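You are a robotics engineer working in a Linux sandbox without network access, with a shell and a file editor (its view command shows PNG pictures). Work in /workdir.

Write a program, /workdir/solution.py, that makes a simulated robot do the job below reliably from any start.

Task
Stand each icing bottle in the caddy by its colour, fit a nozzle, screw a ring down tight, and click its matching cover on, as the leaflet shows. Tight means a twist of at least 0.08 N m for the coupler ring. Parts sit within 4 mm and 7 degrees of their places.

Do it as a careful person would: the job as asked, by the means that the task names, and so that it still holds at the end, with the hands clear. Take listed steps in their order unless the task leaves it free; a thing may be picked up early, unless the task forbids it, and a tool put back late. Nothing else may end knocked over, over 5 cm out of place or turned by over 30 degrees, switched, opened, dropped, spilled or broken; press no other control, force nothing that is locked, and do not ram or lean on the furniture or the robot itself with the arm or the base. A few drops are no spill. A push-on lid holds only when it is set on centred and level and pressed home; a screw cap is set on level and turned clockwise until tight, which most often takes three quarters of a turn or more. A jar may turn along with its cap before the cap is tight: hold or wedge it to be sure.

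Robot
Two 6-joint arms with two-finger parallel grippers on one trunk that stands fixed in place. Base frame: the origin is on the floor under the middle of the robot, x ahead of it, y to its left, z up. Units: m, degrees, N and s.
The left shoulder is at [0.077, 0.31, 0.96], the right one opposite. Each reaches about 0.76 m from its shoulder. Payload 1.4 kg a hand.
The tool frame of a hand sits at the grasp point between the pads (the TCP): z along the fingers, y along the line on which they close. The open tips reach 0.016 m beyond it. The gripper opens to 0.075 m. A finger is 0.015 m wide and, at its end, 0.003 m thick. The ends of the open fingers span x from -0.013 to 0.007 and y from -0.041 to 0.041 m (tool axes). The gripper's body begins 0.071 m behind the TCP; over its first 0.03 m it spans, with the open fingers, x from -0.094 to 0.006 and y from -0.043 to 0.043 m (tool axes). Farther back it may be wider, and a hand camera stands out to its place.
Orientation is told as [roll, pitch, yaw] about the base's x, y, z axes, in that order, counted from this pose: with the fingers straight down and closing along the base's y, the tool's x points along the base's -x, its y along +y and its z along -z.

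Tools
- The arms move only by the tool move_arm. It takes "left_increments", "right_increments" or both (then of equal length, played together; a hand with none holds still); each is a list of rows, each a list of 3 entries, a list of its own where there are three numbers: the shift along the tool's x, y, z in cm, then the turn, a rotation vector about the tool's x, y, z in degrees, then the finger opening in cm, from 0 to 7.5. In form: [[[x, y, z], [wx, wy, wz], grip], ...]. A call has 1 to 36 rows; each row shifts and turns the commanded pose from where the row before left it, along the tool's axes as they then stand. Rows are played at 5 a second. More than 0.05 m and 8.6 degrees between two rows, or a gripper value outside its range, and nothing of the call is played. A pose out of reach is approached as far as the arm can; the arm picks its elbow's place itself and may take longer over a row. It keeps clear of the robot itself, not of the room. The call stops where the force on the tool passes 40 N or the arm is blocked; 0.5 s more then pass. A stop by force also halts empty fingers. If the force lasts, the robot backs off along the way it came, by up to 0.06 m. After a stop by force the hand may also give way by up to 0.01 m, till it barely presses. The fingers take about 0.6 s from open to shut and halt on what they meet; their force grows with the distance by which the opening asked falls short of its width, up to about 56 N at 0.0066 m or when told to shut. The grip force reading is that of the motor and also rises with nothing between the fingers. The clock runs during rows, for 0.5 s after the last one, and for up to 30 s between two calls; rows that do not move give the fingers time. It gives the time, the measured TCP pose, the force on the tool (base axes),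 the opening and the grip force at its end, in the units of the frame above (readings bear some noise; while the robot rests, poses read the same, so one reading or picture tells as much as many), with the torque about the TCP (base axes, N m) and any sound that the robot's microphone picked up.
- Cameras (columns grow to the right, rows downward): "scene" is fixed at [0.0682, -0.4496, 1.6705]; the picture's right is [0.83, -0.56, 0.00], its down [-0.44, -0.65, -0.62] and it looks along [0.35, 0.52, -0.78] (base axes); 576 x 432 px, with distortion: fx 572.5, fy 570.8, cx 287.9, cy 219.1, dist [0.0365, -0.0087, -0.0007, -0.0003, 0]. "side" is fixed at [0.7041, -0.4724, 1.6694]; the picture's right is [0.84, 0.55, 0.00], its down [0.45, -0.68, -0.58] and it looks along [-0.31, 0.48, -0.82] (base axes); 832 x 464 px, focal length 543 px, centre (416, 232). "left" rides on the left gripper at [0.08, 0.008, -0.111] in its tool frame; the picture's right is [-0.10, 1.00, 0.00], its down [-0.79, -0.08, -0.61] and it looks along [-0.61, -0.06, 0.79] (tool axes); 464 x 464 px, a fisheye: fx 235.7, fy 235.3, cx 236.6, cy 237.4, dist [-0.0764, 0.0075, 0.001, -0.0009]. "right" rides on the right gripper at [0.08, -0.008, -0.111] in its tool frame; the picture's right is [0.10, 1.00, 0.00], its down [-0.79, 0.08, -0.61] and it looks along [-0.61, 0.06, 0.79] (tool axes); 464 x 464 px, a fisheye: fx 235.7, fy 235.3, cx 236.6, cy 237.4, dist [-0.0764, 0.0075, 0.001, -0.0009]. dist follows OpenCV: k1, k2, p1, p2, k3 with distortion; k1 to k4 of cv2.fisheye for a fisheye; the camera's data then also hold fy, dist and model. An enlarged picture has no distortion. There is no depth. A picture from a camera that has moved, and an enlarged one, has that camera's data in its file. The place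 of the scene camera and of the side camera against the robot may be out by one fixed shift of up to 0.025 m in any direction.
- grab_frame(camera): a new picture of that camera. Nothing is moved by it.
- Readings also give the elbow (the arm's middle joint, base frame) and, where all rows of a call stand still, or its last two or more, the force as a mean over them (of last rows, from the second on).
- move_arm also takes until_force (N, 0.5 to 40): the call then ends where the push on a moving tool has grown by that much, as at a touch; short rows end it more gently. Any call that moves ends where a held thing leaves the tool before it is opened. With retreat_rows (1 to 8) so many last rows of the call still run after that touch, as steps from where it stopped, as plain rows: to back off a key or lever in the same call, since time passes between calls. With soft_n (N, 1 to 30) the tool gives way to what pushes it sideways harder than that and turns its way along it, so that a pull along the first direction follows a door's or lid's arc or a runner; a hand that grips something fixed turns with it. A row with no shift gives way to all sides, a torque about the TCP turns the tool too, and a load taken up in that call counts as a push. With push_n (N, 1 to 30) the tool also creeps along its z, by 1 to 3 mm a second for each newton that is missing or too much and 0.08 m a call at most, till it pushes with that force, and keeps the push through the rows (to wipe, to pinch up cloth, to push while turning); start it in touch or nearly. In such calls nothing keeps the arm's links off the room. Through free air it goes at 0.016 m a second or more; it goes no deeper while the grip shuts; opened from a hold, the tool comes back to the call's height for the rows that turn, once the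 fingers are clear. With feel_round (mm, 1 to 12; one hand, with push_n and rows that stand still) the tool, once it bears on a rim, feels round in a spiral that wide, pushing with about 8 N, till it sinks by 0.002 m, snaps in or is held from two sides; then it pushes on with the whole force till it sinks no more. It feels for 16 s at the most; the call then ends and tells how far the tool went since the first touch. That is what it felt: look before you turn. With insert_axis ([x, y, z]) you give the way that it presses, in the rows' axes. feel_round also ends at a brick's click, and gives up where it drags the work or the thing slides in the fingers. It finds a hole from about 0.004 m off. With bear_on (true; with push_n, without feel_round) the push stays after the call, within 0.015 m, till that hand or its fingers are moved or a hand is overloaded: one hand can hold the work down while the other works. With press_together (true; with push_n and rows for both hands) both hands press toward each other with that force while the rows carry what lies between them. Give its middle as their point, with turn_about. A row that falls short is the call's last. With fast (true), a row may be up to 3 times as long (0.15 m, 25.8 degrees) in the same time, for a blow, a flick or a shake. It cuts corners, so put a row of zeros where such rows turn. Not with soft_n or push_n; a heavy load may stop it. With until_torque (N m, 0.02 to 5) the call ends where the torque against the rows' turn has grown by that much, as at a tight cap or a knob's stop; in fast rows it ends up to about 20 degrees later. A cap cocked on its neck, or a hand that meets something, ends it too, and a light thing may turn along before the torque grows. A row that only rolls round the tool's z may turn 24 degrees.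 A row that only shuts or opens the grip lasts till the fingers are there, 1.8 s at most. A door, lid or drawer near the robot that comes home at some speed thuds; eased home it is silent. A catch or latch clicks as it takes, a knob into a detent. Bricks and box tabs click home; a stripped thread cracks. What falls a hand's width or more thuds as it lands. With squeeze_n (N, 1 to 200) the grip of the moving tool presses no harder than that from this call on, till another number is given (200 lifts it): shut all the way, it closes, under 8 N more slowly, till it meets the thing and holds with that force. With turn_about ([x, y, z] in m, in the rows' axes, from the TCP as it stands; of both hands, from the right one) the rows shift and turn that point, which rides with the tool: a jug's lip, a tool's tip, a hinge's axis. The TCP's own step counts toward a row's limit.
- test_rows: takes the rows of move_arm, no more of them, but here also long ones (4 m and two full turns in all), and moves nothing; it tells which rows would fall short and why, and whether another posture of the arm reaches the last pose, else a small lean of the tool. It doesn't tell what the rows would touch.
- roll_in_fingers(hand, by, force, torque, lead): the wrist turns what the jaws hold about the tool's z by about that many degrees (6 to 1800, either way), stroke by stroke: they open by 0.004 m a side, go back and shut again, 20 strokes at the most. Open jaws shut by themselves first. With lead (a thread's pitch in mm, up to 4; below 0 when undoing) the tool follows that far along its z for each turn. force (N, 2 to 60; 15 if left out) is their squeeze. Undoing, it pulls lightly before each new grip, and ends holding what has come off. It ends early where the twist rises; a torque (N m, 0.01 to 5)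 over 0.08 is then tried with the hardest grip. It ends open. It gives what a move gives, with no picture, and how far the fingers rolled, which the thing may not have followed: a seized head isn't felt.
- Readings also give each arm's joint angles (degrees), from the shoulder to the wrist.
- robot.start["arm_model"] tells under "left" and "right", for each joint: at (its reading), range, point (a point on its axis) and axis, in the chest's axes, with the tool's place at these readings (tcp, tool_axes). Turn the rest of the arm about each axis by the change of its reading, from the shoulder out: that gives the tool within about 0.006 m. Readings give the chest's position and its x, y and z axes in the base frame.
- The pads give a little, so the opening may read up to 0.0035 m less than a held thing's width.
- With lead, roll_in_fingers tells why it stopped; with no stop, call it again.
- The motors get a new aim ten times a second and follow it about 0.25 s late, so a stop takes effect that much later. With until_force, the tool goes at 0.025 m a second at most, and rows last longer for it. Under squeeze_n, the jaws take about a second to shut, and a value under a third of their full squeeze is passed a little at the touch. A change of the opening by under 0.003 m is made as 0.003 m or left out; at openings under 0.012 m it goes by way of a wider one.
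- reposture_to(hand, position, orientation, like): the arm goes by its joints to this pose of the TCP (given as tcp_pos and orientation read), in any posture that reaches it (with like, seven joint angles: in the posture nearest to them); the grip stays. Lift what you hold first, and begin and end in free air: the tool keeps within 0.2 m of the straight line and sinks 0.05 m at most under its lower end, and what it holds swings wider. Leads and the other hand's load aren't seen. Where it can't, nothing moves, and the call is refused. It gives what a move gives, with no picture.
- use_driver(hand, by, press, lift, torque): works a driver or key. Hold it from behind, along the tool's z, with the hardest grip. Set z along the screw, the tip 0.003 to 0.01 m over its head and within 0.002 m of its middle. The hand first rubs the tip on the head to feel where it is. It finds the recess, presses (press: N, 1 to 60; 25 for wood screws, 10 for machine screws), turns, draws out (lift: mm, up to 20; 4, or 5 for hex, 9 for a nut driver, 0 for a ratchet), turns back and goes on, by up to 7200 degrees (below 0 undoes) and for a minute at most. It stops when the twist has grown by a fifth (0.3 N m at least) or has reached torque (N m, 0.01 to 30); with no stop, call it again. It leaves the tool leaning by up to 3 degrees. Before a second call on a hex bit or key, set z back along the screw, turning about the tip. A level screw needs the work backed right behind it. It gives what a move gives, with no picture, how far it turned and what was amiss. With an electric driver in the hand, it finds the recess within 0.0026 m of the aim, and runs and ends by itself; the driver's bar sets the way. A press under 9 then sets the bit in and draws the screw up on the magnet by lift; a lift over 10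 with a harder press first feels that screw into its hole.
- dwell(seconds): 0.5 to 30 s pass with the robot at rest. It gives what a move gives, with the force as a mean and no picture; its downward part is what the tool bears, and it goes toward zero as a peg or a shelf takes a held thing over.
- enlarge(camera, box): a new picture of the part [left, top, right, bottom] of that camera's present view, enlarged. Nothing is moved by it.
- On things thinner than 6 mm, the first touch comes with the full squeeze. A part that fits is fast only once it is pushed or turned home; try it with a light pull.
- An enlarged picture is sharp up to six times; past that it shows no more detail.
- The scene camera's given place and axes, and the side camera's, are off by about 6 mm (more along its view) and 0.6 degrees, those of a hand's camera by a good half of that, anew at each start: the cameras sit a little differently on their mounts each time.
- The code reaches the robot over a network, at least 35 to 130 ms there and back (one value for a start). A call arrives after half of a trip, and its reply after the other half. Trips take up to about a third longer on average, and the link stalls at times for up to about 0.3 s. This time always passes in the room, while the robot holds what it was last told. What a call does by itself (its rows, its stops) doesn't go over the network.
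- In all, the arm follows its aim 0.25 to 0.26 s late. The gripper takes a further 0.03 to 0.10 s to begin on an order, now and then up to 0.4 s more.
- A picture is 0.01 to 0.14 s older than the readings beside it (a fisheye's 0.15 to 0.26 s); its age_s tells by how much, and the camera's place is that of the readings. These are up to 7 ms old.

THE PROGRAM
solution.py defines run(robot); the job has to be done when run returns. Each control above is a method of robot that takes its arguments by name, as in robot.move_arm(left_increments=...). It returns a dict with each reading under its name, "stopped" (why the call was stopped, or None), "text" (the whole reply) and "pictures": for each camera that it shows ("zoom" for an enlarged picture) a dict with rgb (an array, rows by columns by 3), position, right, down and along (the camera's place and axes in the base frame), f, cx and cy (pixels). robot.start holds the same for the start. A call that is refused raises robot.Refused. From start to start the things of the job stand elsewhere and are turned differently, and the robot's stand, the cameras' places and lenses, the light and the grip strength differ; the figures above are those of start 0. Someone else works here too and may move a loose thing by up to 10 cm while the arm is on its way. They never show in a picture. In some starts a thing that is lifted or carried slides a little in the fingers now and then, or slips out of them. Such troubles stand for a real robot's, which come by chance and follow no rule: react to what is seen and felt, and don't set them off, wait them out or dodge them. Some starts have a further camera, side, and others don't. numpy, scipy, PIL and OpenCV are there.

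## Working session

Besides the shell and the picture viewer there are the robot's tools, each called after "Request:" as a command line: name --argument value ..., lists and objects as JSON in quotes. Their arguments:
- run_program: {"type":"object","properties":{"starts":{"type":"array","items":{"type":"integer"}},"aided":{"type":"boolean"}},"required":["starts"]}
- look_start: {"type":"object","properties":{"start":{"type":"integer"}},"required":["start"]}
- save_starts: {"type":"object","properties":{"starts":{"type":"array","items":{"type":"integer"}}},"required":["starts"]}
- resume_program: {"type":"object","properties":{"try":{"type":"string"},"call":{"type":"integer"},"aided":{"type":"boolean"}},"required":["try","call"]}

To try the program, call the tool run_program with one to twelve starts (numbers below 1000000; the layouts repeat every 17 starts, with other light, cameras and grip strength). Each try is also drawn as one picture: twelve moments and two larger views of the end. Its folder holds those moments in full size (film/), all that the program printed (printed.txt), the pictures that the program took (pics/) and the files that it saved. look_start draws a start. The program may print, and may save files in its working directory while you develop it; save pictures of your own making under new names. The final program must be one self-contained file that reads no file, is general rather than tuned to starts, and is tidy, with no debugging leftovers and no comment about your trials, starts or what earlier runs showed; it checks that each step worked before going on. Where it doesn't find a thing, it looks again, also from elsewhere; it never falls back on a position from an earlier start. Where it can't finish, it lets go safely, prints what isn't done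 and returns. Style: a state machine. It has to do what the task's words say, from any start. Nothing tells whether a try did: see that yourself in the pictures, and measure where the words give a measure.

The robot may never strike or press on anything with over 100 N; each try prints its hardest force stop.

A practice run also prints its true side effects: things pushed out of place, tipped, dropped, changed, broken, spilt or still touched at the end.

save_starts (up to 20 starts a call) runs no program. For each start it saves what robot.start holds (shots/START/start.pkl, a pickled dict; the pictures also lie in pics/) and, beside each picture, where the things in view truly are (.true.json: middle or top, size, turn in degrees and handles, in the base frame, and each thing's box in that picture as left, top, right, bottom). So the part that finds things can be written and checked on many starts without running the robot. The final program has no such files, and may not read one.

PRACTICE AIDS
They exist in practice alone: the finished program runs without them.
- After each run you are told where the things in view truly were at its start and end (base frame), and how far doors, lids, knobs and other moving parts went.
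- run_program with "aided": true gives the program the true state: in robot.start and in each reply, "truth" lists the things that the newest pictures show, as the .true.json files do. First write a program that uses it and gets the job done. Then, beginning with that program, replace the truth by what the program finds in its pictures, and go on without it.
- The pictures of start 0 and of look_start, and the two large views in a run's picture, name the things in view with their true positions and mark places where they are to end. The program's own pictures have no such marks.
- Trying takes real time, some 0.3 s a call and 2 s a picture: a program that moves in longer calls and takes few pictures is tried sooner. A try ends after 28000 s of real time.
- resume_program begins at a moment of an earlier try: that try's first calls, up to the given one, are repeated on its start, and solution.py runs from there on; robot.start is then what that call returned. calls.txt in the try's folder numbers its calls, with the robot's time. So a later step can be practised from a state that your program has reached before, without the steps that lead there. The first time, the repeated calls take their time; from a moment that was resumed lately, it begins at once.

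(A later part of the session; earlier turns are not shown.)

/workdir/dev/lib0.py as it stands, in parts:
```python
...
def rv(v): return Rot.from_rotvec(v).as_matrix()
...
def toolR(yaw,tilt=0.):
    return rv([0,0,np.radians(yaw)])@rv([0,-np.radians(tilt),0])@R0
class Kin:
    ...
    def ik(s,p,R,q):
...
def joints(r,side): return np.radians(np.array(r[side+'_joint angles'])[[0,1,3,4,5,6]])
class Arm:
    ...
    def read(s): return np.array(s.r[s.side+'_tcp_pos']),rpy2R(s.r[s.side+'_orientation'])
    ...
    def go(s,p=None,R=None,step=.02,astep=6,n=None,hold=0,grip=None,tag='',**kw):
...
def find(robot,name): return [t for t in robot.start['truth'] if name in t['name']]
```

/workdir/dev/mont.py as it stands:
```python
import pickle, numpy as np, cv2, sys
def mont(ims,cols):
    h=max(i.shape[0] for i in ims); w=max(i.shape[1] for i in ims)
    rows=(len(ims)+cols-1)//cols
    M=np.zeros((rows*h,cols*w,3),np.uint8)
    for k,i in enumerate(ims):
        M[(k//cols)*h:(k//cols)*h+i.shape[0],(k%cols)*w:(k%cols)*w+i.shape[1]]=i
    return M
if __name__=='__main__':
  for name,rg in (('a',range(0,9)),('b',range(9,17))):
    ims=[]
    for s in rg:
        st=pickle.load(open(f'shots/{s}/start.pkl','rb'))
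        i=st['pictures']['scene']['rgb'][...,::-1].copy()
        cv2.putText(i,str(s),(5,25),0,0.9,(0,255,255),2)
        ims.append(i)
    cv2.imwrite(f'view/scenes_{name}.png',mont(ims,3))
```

Request:
run_program --starts '[1]'

```text
start 1: the program ran to its end; ended at 57 s after 69 calls; force stops 0; side effects: none; picture: runs/004_start1/film.png
truly, at the start (base frame, m): bottle caddy middle [0.421, 0.087, 0.754], turned -91.0 degrees; pink icing bottle middle [0.246, 0.415, 0.787], turned 135.0 degrees; piping nozzle middle [0.27, -0.102, 0.76], turned -102.0 degrees; yellow icing bottle middle [0.312, 0.24, 0.787], turned 68.0 degrees; piping nozzle middle [0.32, -0.113, 0.76], turned -102.0 degrees; green icing bottle middle [0.209, 0.348, 0.787], turned 68.0 degrees; piping nozzle middle [0.37, -0.123, 0.76], turned -102.0 degrees; blue icing bottle middle [0.379, 0.396, 0.787], turned -51.0 degrees; piping nozzle middle [0.42, -0.134, 0.76], turned -102.0 degrees; coupler ring middle [0.26, -0.151, 0.752], turned -102.0 degrees; pink nozzle cover middle [0.349, -0.221, 0.754], turned -102.0 degrees; coupler ring middle [0.309, -0.161, 0.752], turned -102.0 degrees; yellow nozzle cover middle [0.249, -0.199, 0.754], turned -102.0 degrees; coupler ring middle [0.359, -0.172, 0.752], turned -102.0 degrees; green nozzle cover middle [0.398, -0.232, 0.754], turned -102.0 degrees; coupler ring middle [0.409, -0.183, 0.752], turned -102.0 degrees
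truly, at the end (base frame, m): bottle caddy middle [0.421, 0.087, 0.754], turned -91.0 degrees; pink icing bottle middle [0.246, 0.415, 0.787], turned 135.0 degrees; piping nozzle middle [0.27, -0.102, 0.76], turned -102.0 degrees; yellow icing bottle middle [0.312, 0.24, 0.787], turned 68.0 degrees; piping nozzle middle [0.32, -0.113, 0.76], turned -102.0 degrees; green icing bottle middle [0.209, 0.348, 0.787], turned 68.0 degrees; piping nozzle middle [0.37, -0.123, 0.76], turned -102.0 degrees; blue icing bottle middle [0.379, 0.396, 0.787], turned -51.0 degrees; piping nozzle middle [0.42, -0.134, 0.76], turned -102.0 degrees; coupler ring middle [0.26, -0.151, 0.752], turned -102.0 degrees; pink nozzle cover middle [0.349, -0.221, 0.754], turned -102.0 degrees; coupler ring middle [0.309, -0.161, 0.752], turned -102.0 degrees; yellow nozzle cover middle [0.249, -0.199, 0.754], turned -102.0 degrees; coupler ring middle [0.359, -0.172, 0.752], turned -102.0 degrees; green nozzle cover middle [0.398, -0.232, 0.754], turned -102.0 degrees; coupler ring middle [0.409, -0.183, 0.752], turned -102.0 degrees
.0 p [ 0.3297 -0.1698  0.9021] err mm [-0.3  0.2  1.1] deg [ 0.2 -0.  -0.4] dq [-0.08 -0.2   0.04  0.06 -0.2   0.32] F [-0.1, -0.1, 2.0] T [0.05, 0.08, -0.01] open 0.0751 0.1 
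r step2-1 t 45.9 p [ 0.3289 -0.1695  0.9014] err mm [-1.1  0.5  1.4] deg [ 0.2 -0.  -0.3] dq [ 0.02 -0.26  0.08  0.17 -0.2   0.32] F [-0.4, 0.2, 1.6] T [0.01, 0.02, 0.01] open 0.0751 0.0 
r big+ t 46.7 p [ 0.3307 -0.1501  0.9006] err mm [ 0.7 -0.1  0.6] deg [ 0.3 -0.2  0.1] dq [-0.13 -0.32  0.1  -0.18 -0.2  -0.23] F [-5.4, -3.0, -1.2] T [0.04, 0.01, 0.1] open 0.0751 0.1 
r big- t 47.5 p [ 0.3299 -0.1709  0.8997] err mm [-0.1 -0.9 -0.3] deg [ 0.1  0.1 -0.4] dq [-0.28  0.04  0.08 -0.03 -0.2   0.22] F [4.7, 3.2, -0.9] T [0.04, 0.04, -0.09] open 0.0751 0.1 
r big+ t 48.3 p [ 0.3317 -0.1514  0.9001] err mm [ 1.7 -1.4  0.1] deg [ 0.3 -0.2  0.1] dq [-0.43 -0.12  0.1  -0.28 -0.2  -0.53] F [-4.4, -2.7, -0.4] T [0.05, -0.05, 0.01] open 0.0751 0.1 
r big- t 49.2 p [ 0.3289 -0.17    0.8993] err mm [-1.1  0.  -0.7] deg [ 0.   0.2 -0.4] dq [-0.08 -0.06  0.18 -0.03 -0.2   0.42] F [5.6, 2.7, -0.2] T [0.0, 0.05, -0.03] open 0.0751 0.1 
r big+ t 50.0 p [ 0.3309 -0.1522  0.9007] err mm [ 0.9 -2.2  0.7] deg [ 0.3 -0.3  0.1] dq [-0.43 -0.42  0.4  -0.28 -0.2  -0.53] F [-6.2, -2.7, -1.2] T [0.07, -0.01, 0.04] open 0.0751 0.0 
r big- t 50.9 p [ 0.3305 -0.1717  0.899 ] err mm [ 0.5 -1.7 -1. ] deg [ 0.   0.2 -0.5] dq [-0.38  0.14  0.08 -0.03 -0.2   0.02] F [5.5, 3.5, -0.3] T [-0.01, 0.05, -0.05] open 0.0751 0.1 
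r big+ t 51.7 p [ 0.3317 -0.1526  0.9005] err mm [ 1.7 -2.6  0.5] deg [ 0.3 -0.2  0.1] dq [-0.53 -0.32  0.3  -0.28 -0.2  -0.73] F [-5.9, -3.9, -1.4] T [0.04, -0.07, 0.06] open 0.0751 0.0 
r big- t 52.5 p [ 0.3307 -0.1697  0.9003] err mm [0.7 0.3 0.3] deg [ 0.1  0.1 -0.4] dq [-0.08  0.24 -0.32  0.17 -0.2   0.32] F [5.7, 2.2, -0.3] T [-0.01, 0.0, -0.08] open 0.0751 0.1 
r low t 54.2 p [ 0.3306 -0.1697  0.8228] err mm [0.6 0.3 2.8] deg [ 0.2 -0.  -0.4] dq [-0.18 -0.26 -0.3   0.46 -0.1   0.32] F [0.4, 0.8, 2.8] T [-0.01, 0.06, -0.03] open 0.0751 0.0 
r grip3 t 55.7 p [ 0.3304 -0.1709  0.8214] err mm [ 0.4 -0.9  1.4] deg [ 0.2  0.2 -0.2] dq [-0.28 -0.06 -0.2   0.36 -0.2  -0.08] F [-3.5, -1.2, -0.8] T [-0.01, 0.02, 0.0] open 0.0303 0.0 
r grip0 t 56.9 p [ 0.3312 -0.1706  0.8214] err mm [ 1.2 -0.6  1.4] deg [ 0.2  0.1 -0.3] dq [-0.28 -0.06 -0.4   0.36 -0.2  -0.08] F [-4.5, -0.5, 0.5] T [0.0, -0.03, -0.02] open 0.0 37.8 
/workdir/runs/004_start1 ['.link', 'solution.py', 'printed.txt', 'pics', 'log.pkl'] True
```

```bash
cd /workdir; d=$(ls -d runs/* | tail -1); ls $d $d/pics; cat $d/printed.txt | sed 's/ F .*//; s/  */ /g; s/ t .* err/ err/'
```

```text
runs/004_start1:
calls.txt
film
film.png
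log.pkl
pics
printed.txt
solution.py

runs/004_start1/pics:
000_left.json
000_left.png
000_right.json
000_right.png
000_scene.json
000_scene.png
000_side.json
000_side.png
071_right.json
071_right.png
073_zoom.json
073_zoom.png
074_zoom.json
074_zoom.png
076_right.json
076_right.png
078_right.json
078_right.png
079_zoom.json
079_zoom.png
r still err mm [0. 0. 0.] deg [0. 0. 0.] dq [-0. -0.02 0.09 -0.12 0.01 0.1 ]
r over tray err mm [-0.2 -1. -0.1] deg [ 0.2 0.2 -0.3] dq [-0.28 -0.06 0.18 -0.03 -0.2 0.12]
r still err mm [-0.3 -1.1 -0.2] deg [ 0.2 0.2 -0.4] dq [-0.28 -0.06 0.18 -0.03 -0.2 0.12]
r still err mm [-0.3 -1.2 -0.3] deg [ 0.2 0.2 -0.4] dq [-0.28 -0.06 0.18 -0.03 -0.2 0.12]
r step0+1 err mm [-1.6 -1. -0.7] deg [ 0.1 0.3 -0.4] dq [-0.21 -0.15 0.44 -0.09 -0.2 0.19]
r step0+1 err mm [-1.2 -0.8 -1.1] deg [ 0.1 0.3 -0.4] dq [-0.24 -0.03 0.29 -0.06 -0.2 0.16]
r step0+1 err mm [-1.1 -0.6 -0.6] deg [ 0.2 0.2 -0.4] dq [-0.17 -0.12 0.35 -0.12 -0.2 0.23]
r step0+1 err mm [-0.9 0. -1.2] deg [ 0.2 0.2 -0.4] dq [-0.1 -0.01 0.3 -0.19 -0.2 0.3 ]
r step0+1 err mm [-0.8 0.5 -0.9] deg [ 0.2 0.1 -0.4] dq [-0.03 -0.1 0.26 -0.25 -0.2 0.37]
r step0+1 err mm [0.6 0.4 0.3] deg [ 0.3 -0.1 -0.4] dq [-0.16 0.01 -0.09 -0.12 -0.2 0.24]
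r step0+1 err mm [0.2 1. 0.6] deg [ 0.3 -0.1 -0.4] dq [ 0. -0.08 -0.03 -0.09 -0.2 0.3 ]
r step0+1 err mm [0.2 1. 0. ] deg [ 0.2 -0. -0.4] dq [-0.03 0.03 -0.07 -0.06 -0.2 0.37]
r step0-1 err mm [ 0. 0. -0.9] deg [ 0.2 0.2 -0.4] dq [-0.1 0.12 0.07 -0.09 -0.2 0.2 ]
r step0-1 err mm [-0.3 0.1 -1.2] deg [ 0.1 0.4 -0.3] dq [-0.06 0.21 0.01 -0.02 -0.2 0.24]
r step0-1 err mm [ 0.6 0.1 -1.2] deg [ 0.1 0.4 -0.3] dq [-0.13 0.4 -0.24 0.05 -0.2 0.07]
r step0-1 err mm [-0.6 -0.2 -0.8] deg [ 0.1 0.4 -0.2] dq [-0.1 0.19 0. 0.11 -0.2 0.1 ]
r step0-1 err mm [-0.4 -0.5 -0.5] deg [ 0.2 0.2 -0.1] dq [-0.07 -0.02 0.25 -0.12 -0.2 0.03]
r step0-1 err mm [-0.7 -0.3 -0.2] deg [0.2 0.1 0. ] dq [-0.14 -0.13 0.29 -0.06 -0.2 -0.04]
r step0-1 err mm [ 0.2 -0.3 -0.3] deg [ 0.2 0.2 -0. ] dq [-0.11 0.05 0.04 0.01 -0.2 -0.11]
r step0-1 err mm [-0.3 -0.7 -0.9] deg [0. 0.2 0.1] dq [-0.18 0.04 0.08 -0.03 -0.2 -0.18]
r step1+1 err mm [-0.2 -0.7 -0.4] deg [0.2 0.2 0.1] dq [-0.13 -0.04 0.1 -0.06 -0.2 -0.23]
r step1+1 err mm [-0.6 -0.9 -0.4] deg [0.2 0.2 0.1] dq [-0.18 -0.03 0.22 -0.09 -0.2 -0.28]
r step1+1 err mm [-0.9 -0.9 -0.6] deg [0.2 0.2 0.1] dq [-0.13 -0.12 0.34 -0.12 -0.2 -0.33]
r step1+1 err mm [-1. -0.4 -0.1] deg [0.2 0.1 0.1] dq [-0.08 -0.21 0.36 -0.15 -0.2 -0.18]
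r step1+1 err mm [ 0.5 -0.6 0.1] deg [ 0.2 -0. 0.2] dq [-0.13 -0.1 0.08 -0.08 -0.2 -0.33]
r step1+1 err mm [-0.1 -0.5 0.2] deg [ 0.2 -0. 0.2] dq [-0.18 -0.19 0.2 -0.11 -0.2 -0.28]
r step1+1 err mm [ 0.6 -0.5 0. ] deg [ 0.2 -0. 0.1] dq [-0.23 -0.08 0.03 -0.14 -0.2 -0.33]
r step1+1 err mm [ 0.5 -0.5 0.4] deg [ 0.3 -0.1 0.1] dq [-0.18 -0.18 0.15 -0.18 -0.2 -0.38]
r step1-1 err mm [0.6 0.6 0.4] deg [ 0.3 -0.1 0.1] dq [-0.03 -0.08 0.03 -0.14 -0.2 -0.23]
r step1-1 err mm [0.8 1. 0.4] deg [ 0.3 -0.1 0. ] dq [ 0.02 0.01 -0.1 -0.11 -0.2 -0.08]
r step1-1 err mm [ 0.5 0.7 -0.2] deg [ 0.2 -0. -0.2] dq [-0.03 0.1 -0.02 -0.18 -0.2 0.07]
r step1-1 err mm [ 0.2 1.3 -0.4] deg [ 0.2 0.1 -0.2] dq [ 0.02 0.09 -0.04 -0.05 -0.2 0.22]
r step1-1 err mm [-0.5 1.6 -0.8] deg [ 0.2 0.2 -0.2] dq [ 0.17 0.18 -0.06 -0.12 -0.2 0.37]
r step1-1 err mm [-0.2 1.2 -1.3] deg [ 0. 0.2 -0.4] dq [ 0.12 0.27 -0.08 -0.09 -0.2 0.42]
r step1-1 err mm [-0.6 1.5 -0.5] deg [ 0.2 0.2 -0.4] dq [ 0.17 0.06 0. -0.06 -0.2 0.57]
r step1-1 err mm [-0.5 1.4 -0.9] deg [ 0.1 0.1 -0.4] dq [ 0.12 0.24 -0.02 -0.03 -0.2 0.52]
r step2+1 err mm [-0.4 1.1 -1.8] deg [ 0.1 0.1 -0.4] dq [ 0.02 0.2 0.14 -0.24 -0.2 0.52]
r step2+1 err mm [ 0. 1.1 -1.9] deg [ 0.2 0.1 -0.5] dq [ 0.02 0.26 0.2 -0.36 -0.2 0.42]
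r step2+1 err mm [ 0.3 0.9 -2. ] deg [ 0.2 -0. -0.4] dq [ 0.02 0.12 0.35 -0.58 -0.2 0.42]
r step2+1 err mm [ 1.5 1.1 -1.7] deg [ 0.3 -0.1 -0.5] dq [-0.08 0.18 0.01 -0.49 -0.2 0.42]
r step2+1 err mm [ 1.3 1.4 -1.6] deg [ 0.3 -0.1 -0.4] dq [-0.08 0.24 -0.03 -0.41 -0.2 0.42]
r step2+1 err mm [ 0.7 1.1 -0.9] deg [ 0.2 -0. -0.4] dq [ 0.02 0.1 0.03 -0.33 -0.2 0.42]
r step2+1 err mm [ 0.6 1. -1.4] deg [ 0.2 -0. -0.4] dq [ 0.02 0.15 0.09 -0.34 -0.2 0.42]
r step2+1 err mm [ 0.3 0.1 -0.9] deg [ 0.2 -0. -0.4] dq [-0.18 0.01 0.15 -0.26 -0.2 0.32]
r step2-1 err mm [0.4 0.1 0.2] deg [ 0.2 -0. -0.4] dq [-0.18 -0.05 -0.01 -0.04 -0.2 0.32]
r step2-1 err mm [-0.2 0.4 0.3] deg [ 0.2 0.1 -0.3] dq [ 0.02 -0. -0.07 0.07 -0.2 0.32]
r step2-1 err mm [-1. 0.5 0.6] deg [ 0.1 0.1 -0.2] dq [ 0.12 -0.16 0.07 0.19 -0.2 0.32]
r step2-1 err mm [-1.4 0. -0.1] deg [ 0.1 0.1 -0.3] dq [-0.08 -0.22 0.21 0.01 -0.2 0.32]
r step2-1 err mm [-1.2 -0.2 0.4] deg [ 0.2 0.1 -0.4] dq [-0.08 -0.18 0.15 0.02 -0.2 0.32]
r step2-1 err mm [-0.8 0. 1.5] deg [ 0.2 0.1 -0.3] dq [ 0.02 -0.24 -0. 0.24 -0.2 0.32]
r step2-1 err mm [-0.3 0.2 1.1] deg [ 0.2 -0. -0.4] dq [-0.08 -0.2 0.04 0.06 -0.2 0.32]
r step2-1 err mm [-1.1 0.5 1.4] deg [ 0.2 -0. -0.3] dq [ 0.02 -0.26 0.08 0.17 -0.2 0.32]
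r big+ err mm [ 0.7 -0.1 0.6] deg [ 0.3 -0.2 0.1] dq [-0.13 -0.32 0.1 -0.18 -0.2 -0.23]
r big- err mm [-0.1 -0.9 -0.3] deg [ 0.1 0.1 -0.4] dq [-0.28 0.04 0.08 -0.03 -0.2 0.22]
r big+ err mm [ 1.7 -1.4 0.1] deg [ 0.3 -0.2 0.1] dq [-0.43 -0.12 0.1 -0.28 -0.2 -0.53]
r big- err mm [-1.1 0. -0.7] deg [ 0. 0.2 -0.4] dq [-0.08 -0.06 0.18 -0.03 -0.2 0.42]
r big+ err mm [ 0.9 -2.2 0.7] deg [ 0.3 -0.3 0.1] dq [-0.43 -0.42 0.4 -0.28 -0.2 -0.53]
r big- err mm [ 0.5 -1.7 -1. ] deg [ 0. 0.2 -0.5] dq [-0.38 0.14 0.08 -0.03 -0.2 0.02]
r big+ err mm [ 1.7 -2.6 0.5] deg [ 0.3 -0.2 0.1] dq [-0.53 -0.32 0.3 -0.28 -0.2 -0.73]
r big- err mm [0.7 0.3 0.3] deg [ 0.1 0.1 -0.4] dq [-0.08 0.24 -0.32 0.17 -0.2 0.32]
r low err mm [0.6 0.3 2.8] deg [ 0.2 -0. -0.4] dq [-0.18 -0.26 -0.3 0.46 -0.1 0.32]
r grip3 err mm [ 0.4 -0.9 1.4] deg [ 0.2 0.2 -0.2] dq [-0.28 -0.06 -0.2 0.36 -0.2 -0.08]
r grip0 err mm [ 1.2 -0.6 1.4] deg [ 0.2 0.1 -0.3] dq [-0.28 -0.06 -0.4 0.36 -0.2 -0.08]
/workdir/runs/004_start1 ['.link', 'solution.py', 'printed.txt', 'pics', 'log.pkl'] True
```

```bash
cd /workdir; cat > dev/m.py <<'E'
#!/usr/bin/env python3
# m.py cols scale files...  -> view/m.png
import sys,cv2,os
sys.path.insert(0,os.path.dirname(__file__))
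from mont import mont
cols=int(sys.argv[1]);sc=float(sys.argv[2]);ims=[]
for f in sys.argv[3:]:
    i=cv2.imread(f)
    if sc!=1: i=cv2.resize(i,None,fx=sc,fy=sc,interpolation=cv2.INTER_AREA if sc<1 else cv2.INTER_CUBIC)
    if os.environ.get('G'): i=(255*(i/255.)**float(os.environ['G'])).astype('uint8')
    cv2.putText(i,os.path.basename(f)[:-4],(3,14),0,0.5,(0,255,255),1);ims.append(i)
cv2.imwrite('/workdir/view/m.png',mont(ims,cols))
E
chmod +x dev/m.py; cd runs/004_start1/pics; G=0.7 /workdir/dev/m.py 3 1 071_right.png 076_right.png 078_right.png 073_zoom.png 079_zoom.png; cat 073_zoom.json 071_right.json
```

```text
{"position": [0.2571, -0.2045, 0.9332], "right": [-0.4256, 0.9049, 0.0023], "down": [0.7153, 0.3348, 0.6133], "along": [0.5542, 0.2627, -0.7899], "f": 459.8, "cx": 230.7, "cy": 224.7, "age_s": 0.228}{"position": [0.2571, -0.2045, 0.9332], "right": [-0.4256, 0.9049, 0.0023], "down": [0.7153, 0.3348, 0.6133], "along": [0.5543, 0.2627, -0.7898], "f": 235.7, "cx": 236.6, "cy": 237.4, "fy": 235.3, "dist": [-0.0764, 0.0075, 0.001, -0.0009], "model": "fisheye", "age_s": 0.241}
```

View /workdir/view/m.png

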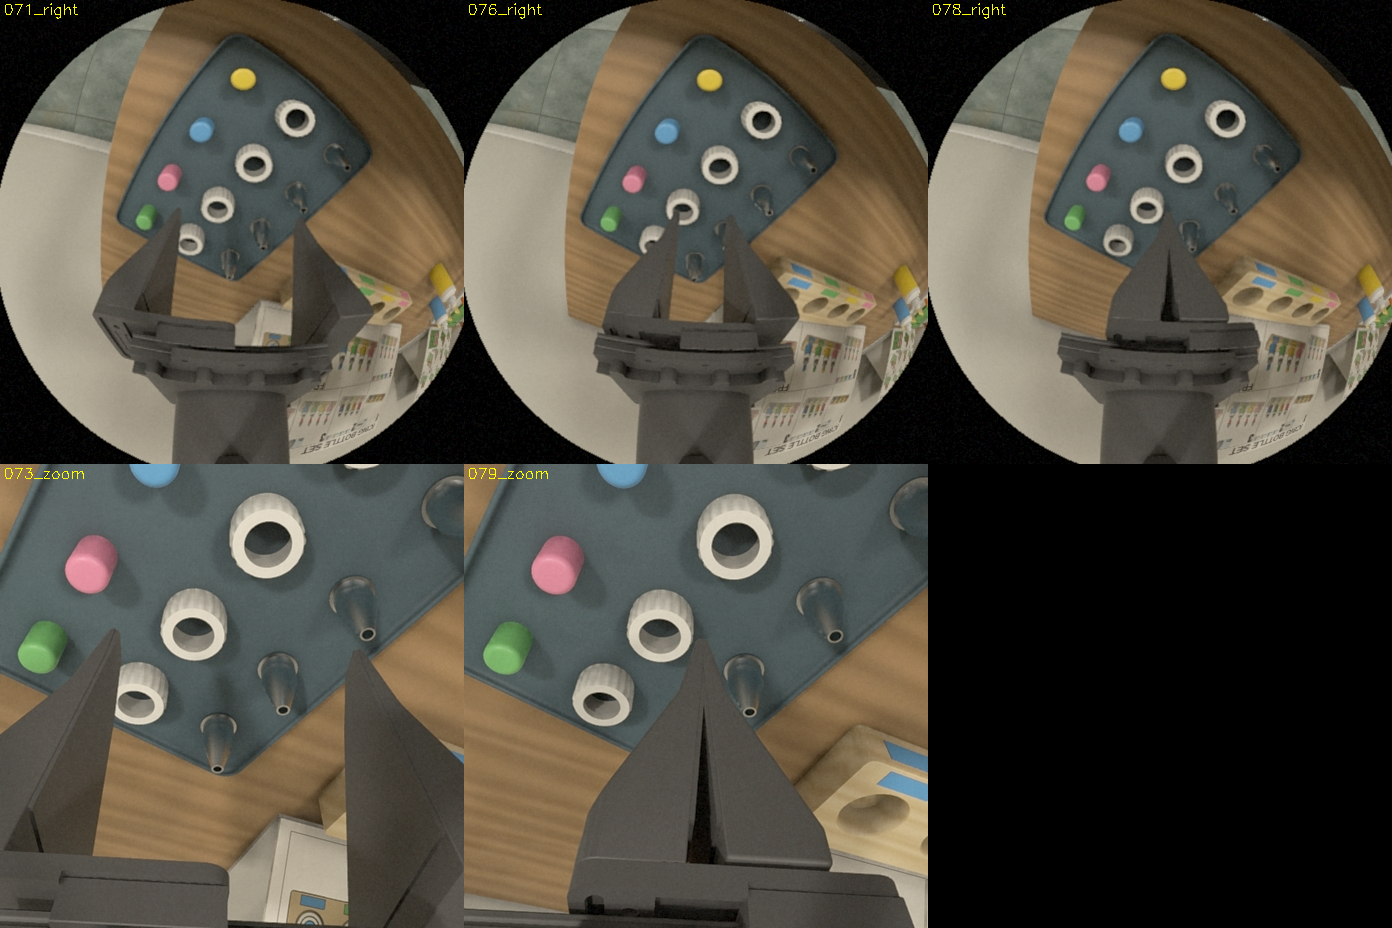

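View /workdir/runs/004_start1/pics/074_zoom.png

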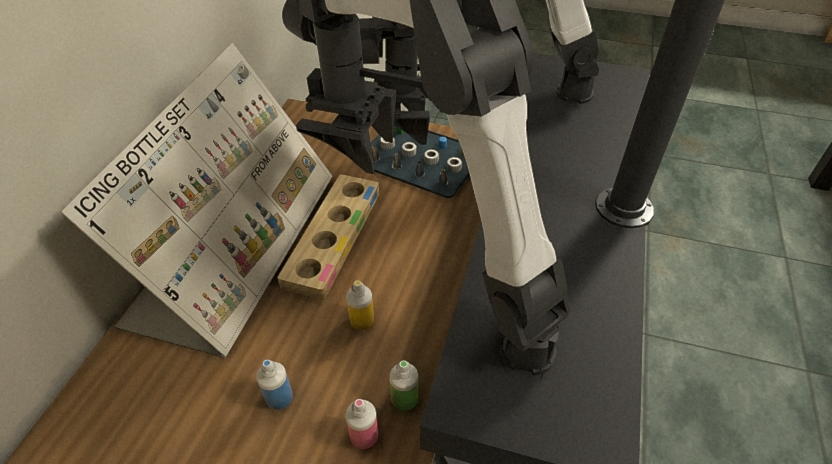

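```bash
cd /workdir; cat > dev/e2.py <<'E'
def run(robot):
    t0=time.time()
    log=[];L=Arm(robot,'left',log);R=Arm(robot,'right',log)
    L.go([.25,.45,1.0],toolR(0),step=.04)
    rng=np.random.default_rng(1)
    c=np.mean([t['centre'] for t in find(robot,'ring')],0)
    q=joints(R.r,'right');n=0;shots=[]
    while n<40:
        p=c+[rng.uniform(-.08,.16),rng.uniform(-.1,.14),rng.uniform(.09,.17)]
        Rt=toolR(rng.uniform(-40,100),rng.uniform(-15,30))@rv([rng.uniform(-.3,.3),0,0])
        qq,e=R.kin.ik(p,Rt,q)
        if e>1e-5 or (qq<R.kin.lo+.15).any() or (qq>R.kin.hi-.15).any() or qq[2]<.4 or p[0]>.47: continue
        cam=p+Rt@[.08,0,-.111];al=Rt@[-.61,0,.79]
        if cam[2]<.86 or cam[0]<.15: continue
        d=(c-cam)/np.linalg.norm(c-cam)
        if d@al<.8 or (Rt.T@d)[0]<-.55: continue
        R.go(p,Rt,step=.04,astep=8,hold=2,tag=str(n))
        r=robot.grab_frame(camera='right')
        shots.append((R.r,r['pictures']['right']));n+=1
    R.go([.33,-.17,.82],toolR(20),hold=2)
    zs=[]
    for b in ([150,130,250,230],[220,120,320,220],[230,170,330,270],[130,150,210,230],[215,125,295,205],[260,160,340,240]):
        zs.append(robot.enlarge(camera='right',box=b)['pictures']['zoom'])
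    pickle.dump((shots,zs,robot.start),open('shots.pkl','wb'))
    print('wall',time.time()-t0)
E
cat dev/lib0.py dev/e2.py > solution.py
```

```text
(no output)
```

Request:
run_program --starts '[1]' --aided true

```text
start 1: the program ran to its end; ended at 107 s after 88 calls; force stops 0; side effects: none; picture: runs/005_start1/film.png
truly, at the start (base frame, m): bottle caddy middle [0.421, 0.087, 0.754], turned -91.0 degrees; pink icing bottle middle [0.246, 0.415, 0.787], turned 135.0 degrees; piping nozzle middle [0.27, -0.102, 0.76], turned -102.0 degrees; yellow icing bottle middle [0.312, 0.24, 0.787], turned 68.0 degrees; piping nozzle middle [0.32, -0.113, 0.76], turned -102.0 degrees; green icing bottle middle [0.209, 0.348, 0.787], turned 68.0 degrees; piping nozzle middle [0.37, -0.123, 0.76], turned -102.0 degrees; blue icing bottle middle [0.379, 0.396, 0.787], turned -51.0 degrees; piping nozzle middle [0.42, -0.134, 0.76], turned -102.0 degrees; coupler ring middle [0.26, -0.151, 0.752], turned -102.0 degrees; pink nozzle cover middle [0.349, -0.221, 0.754], turned -102.0 degrees; coupler ring middle [0.309, -0.161, 0.752], turned -102.0 degrees; yellow nozzle cover middle [0.249, -0.199, 0.754], turned -102.0 degrees; coupler ring middle [0.359, -0.172, 0.752], turned -102.0 degrees; green nozzle cover middle [0.398, -0.232, 0.754], turned -102.0 degrees; coupler ring middle [0.409, -0.183, 0.752], turned -102.0 degrees
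truly, at the end (base frame, m): bottle caddy middle [0.421, 0.087, 0.754], turned -91.0 degrees; pink icing bottle middle [0.246, 0.415, 0.787], turned 135.0 degrees; piping nozzle middle [0.27, -0.102, 0.76], turned -102.0 degrees; yellow icing bottle middle [0.312, 0.24, 0.787], turned 68.0 degrees; piping nozzle middle [0.32, -0.113, 0.76], turned -102.0 degrees; green icing bottle middle [0.209, 0.348, 0.787], turned 68.0 degrees; piping nozzle middle [0.37, -0.123, 0.76], turned -102.0 degrees; blue icing bottle middle [0.379, 0.396, 0.787], turned -51.0 degrees; piping nozzle middle [0.42, -0.134, 0.76], turned -102.0 degrees; coupler ring middle [0.26, -0.151, 0.752], turned -102.0 degrees; pink nozzle cover middle [0.349, -0.221, 0.754], turned -102.0 degrees; coupler ring middle [0.309, -0.161, 0.752], turned -102.0 degrees; yellow nozzle cover middle [0.249, -0.199, 0.754], turned -102.0 degrees; coupler ring middle [0.359, -0.172, 0.752], turned -102.0 degrees; green nozzle cover middle [0.398, -0.232, 0.754], turned -102.0 degrees; coupler ring middle [0.409, -0.183, 0.752], turned -102.0 degrees
-0.26 -0.35] F [-4.5, -3.1, -1.2] T [0.1, -0.04, 0.04] open 0.0751 0.1 
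r 28 t 76.1 p [ 0.4332 -0.2379  0.9067] err mm [-0.1 -1.6  0.2] deg [-0.3 -0.2 -0.4] dq [-0.1  -0.07  0.1  -0.1   0.26  0.24] F [2.3, 1.1, 1.0] T [-0.05, 0.02, -0.03] open 0.0751 0.0 
r 29 t 78.5 p [ 0.2999 -0.2101  0.878 ] err mm [-1.6 -1.8 -3.5] deg [-0.2 -0.3  0.1] dq [ 0.02 -0.29  1.17 -1.08  0.39 -0.14] F [3.4, 0.9, 1.0] T [-0.07, 0.01, 0.03] open 0.0751 0.1 
r 30 t 80.2 p [ 0.2942 -0.1504  0.871 ] err mm [-1.9 -0.1 -1.1] deg [-0.  -0.7 -0.6] dq [ 0.17 -0.97  1.42 -1.33  0.31  0.82] F [-3.5, -2.2, -0.3] T [-0.02, -0.02, -0.01] open 0.0751 0.1 
r 31 t 82.0 p [ 0.2918 -0.1598  0.8757] err mm [-1.   0.9 -1.5] deg [ 0.4 -0.3  0.3] dq [ 0.18 -0.49  0.76 -0.88 -0.14 -0.04] F [-2.1, -1.4, -1.1] T [0.05, 0.02, 0.04] open 0.0751 0.0 
r 32 t 83.9 p [ 0.3029 -0.1815  0.8832] err mm [-0.3  0.4 -2.3] deg [ 0.5 -0.4  0.3] dq [ 0.06 -0.42  0.9  -1.19 -0.12 -0.25] F [-3.3, -2.6, 0.9] T [0.03, -0.01, 0.02] open 0.0751 0.1 
r 33 t 86.1 p [ 0.3005 -0.1528  0.8727] err mm [-1.1 -0.6 -0.2] deg [-0.1 -0.3 -0.2] dq [ 0.02 -0.42  0.61 -0.46  0.12  0.34] F [1.1, 1.3, -0.5] T [-0.05, 0.05, -0.07] open 0.0751 0.1 
r 34 t 88.7 p [ 0.3679 -0.1144  0.8727] err mm [-0.7 -1.1 -0. ] deg [ 0.5 -0.1 -0.4] dq [-0.28 -0.59  0.74 -0.59 -0.23  0.11] F [-3.5, -1.7, -0.6] T [0.04, 0.01, -0.05] open 0.0751 0.1 
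r 35 t 92.8 p [ 0.3494 -0.1832  0.9178] err mm [-1.1 -0.7 -2.1] deg [ 0.1 -0.1  0.3] dq [-0.18 -0.17  0.73 -0.57 -0.22 -0.42] F [3.3, 0.1, -0.5] T [0.06, 0.01, 0.03] open 0.0751 0.1 
r 36 t 96.0 p [ 0.277  -0.2165  0.9186] err mm [ 0.7 -0.1 -2.7] deg [-0.4 -0.6 -0.2] dq [ 0.17 -0.31  0.82 -1.21  0.5   0.51] F [1.4, 0.4, -1.5] T [-0.07, -0.01, -0.02] open 0.0751 0.1 
r 37 t 98.1 p [ 0.4145 -0.16    0.8749] err mm [-3.3  1.2 -0.4] deg [ 0.5 -0.6  0.4] dq [ 0.29 -1.3   2.09 -1.57 -0.21 -0.15] F [-5.5, -3.9, -0.6] T [0.04, -0.03, 0.03] open 0.0751 0.0 
r 38 t 101.2 p [ 0.3154 -0.1738  0.8835] err mm [-1.4 -1.  -1.2] deg [-0.1 -0.3  0.4] dq [ 0.1  -0.41  0.76 -0.56  0.23 -0.34] F [4.6, 0.7, -0.3] T [-0.06, 0.03, 0.05] open 0.0751 0.2 
r 39 t 104.0 p [ 0.2784 -0.1742  0.8526] err mm [-0.8 -1.9 -0.4] deg [-0.3 -0.1 -0.4] dq [-0.09 -0.3   0.39 -0.11  0.3   0.2 ] F [4.4, 1.2, 0.8] T [-0.05, 0.04, -0.02] open 0.0751 0.1 
r  t 106.1 p [ 0.3305 -0.1705  0.818 ] err mm [ 0.5 -0.5 -2. ] deg [ 0.5 -0.7  0.6] dq [-0.08 -0.36  1.   -1.44 -0.2  -0.68] F [-4.1, -2.4, 0.7] T [0.04, -0.01, 0.03] open 0.0751 0.1 
wall 89.03058934211731
```

```bash
cd /workdir; cat > dev/cam0.py <<'E'
class Cam:
    def __init__(s,pic):
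        s.rgb=pic['rgb'];s.p=np.array(pic['position'],float)
        M=np.array([pic['right'],pic['down'],pic['along']],float).T
        u,_,v=np.linalg.svd(M);s.R=u@v
        s.f=np.array([pic['f'],pic.get('fy',pic['f'])]);s.c=np.array([pic['cx'],pic['cy']])
        s.model=pic.get('model');s.k=np.array(pic.get('dist',[0]*5),float)
    def px(s,X):
        xy=X[...,:2];z=X[...,2:]
        if s.model=='fisheye':
            r=np.linalg.norm(xy,axis=-1,keepdims=True)+1e-12;t=np.arctan2(r,z);t2=t*t;k=s.k
            return xy/r*t*(1+t2*(k[0]+t2*(k[1]+t2*(k[2]+t2*k[3]))))*s.f+s.c
        u=xy/np.maximum(z,1e-4)
        if s.model=='radial':
            k=s.k;x=u[...,0];y=u[...,1];r2=np.minimum(x*x+y*y,2);g=1+r2*(k[0]+r2*(k[1]+r2*k[4]))
            u=np.stack([x*g+2*k[2]*x*y+k[3]*(r2+2*x*x),y*g+k[2]*(r2+2*y*y)+2*k[3]*x*y],-1)
        return u*s.f+s.c
    def proj(s,X,p=None,R=None):
        return s.px((np.asarray(X)-(s.p if p is None else p))@(s.R if R is None else R))
E
cat > dev/v1.py <<'E'
exec(open('dev/lib0.py').read());exec(open('dev/cam0.py').read())
import sys;sys.path.insert(0,'dev');from mont import mont
shots,zs,st=pickle.load(open('runs/005_start1/shots.pkl','rb'))
ims=[]
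for r,pic in shots[:6]:
    c=Cam(pic);im=c.rgb[...,::-1].copy()
    for t in st['truth']:
        u=c.proj(np.r_[t['centre'][:2],t['foot_top_z'][1]]);cv2.circle(im,tuple(int(x) for x in u),2,(0,0,255),-1)
    ims.append(im)
for z in zs: ims.append(z['rgb'][...,::-1])
cv2.imwrite('view/m.png',mont(ims,4))
E
python3 dev/v1.py
```

```text
(no output)
```

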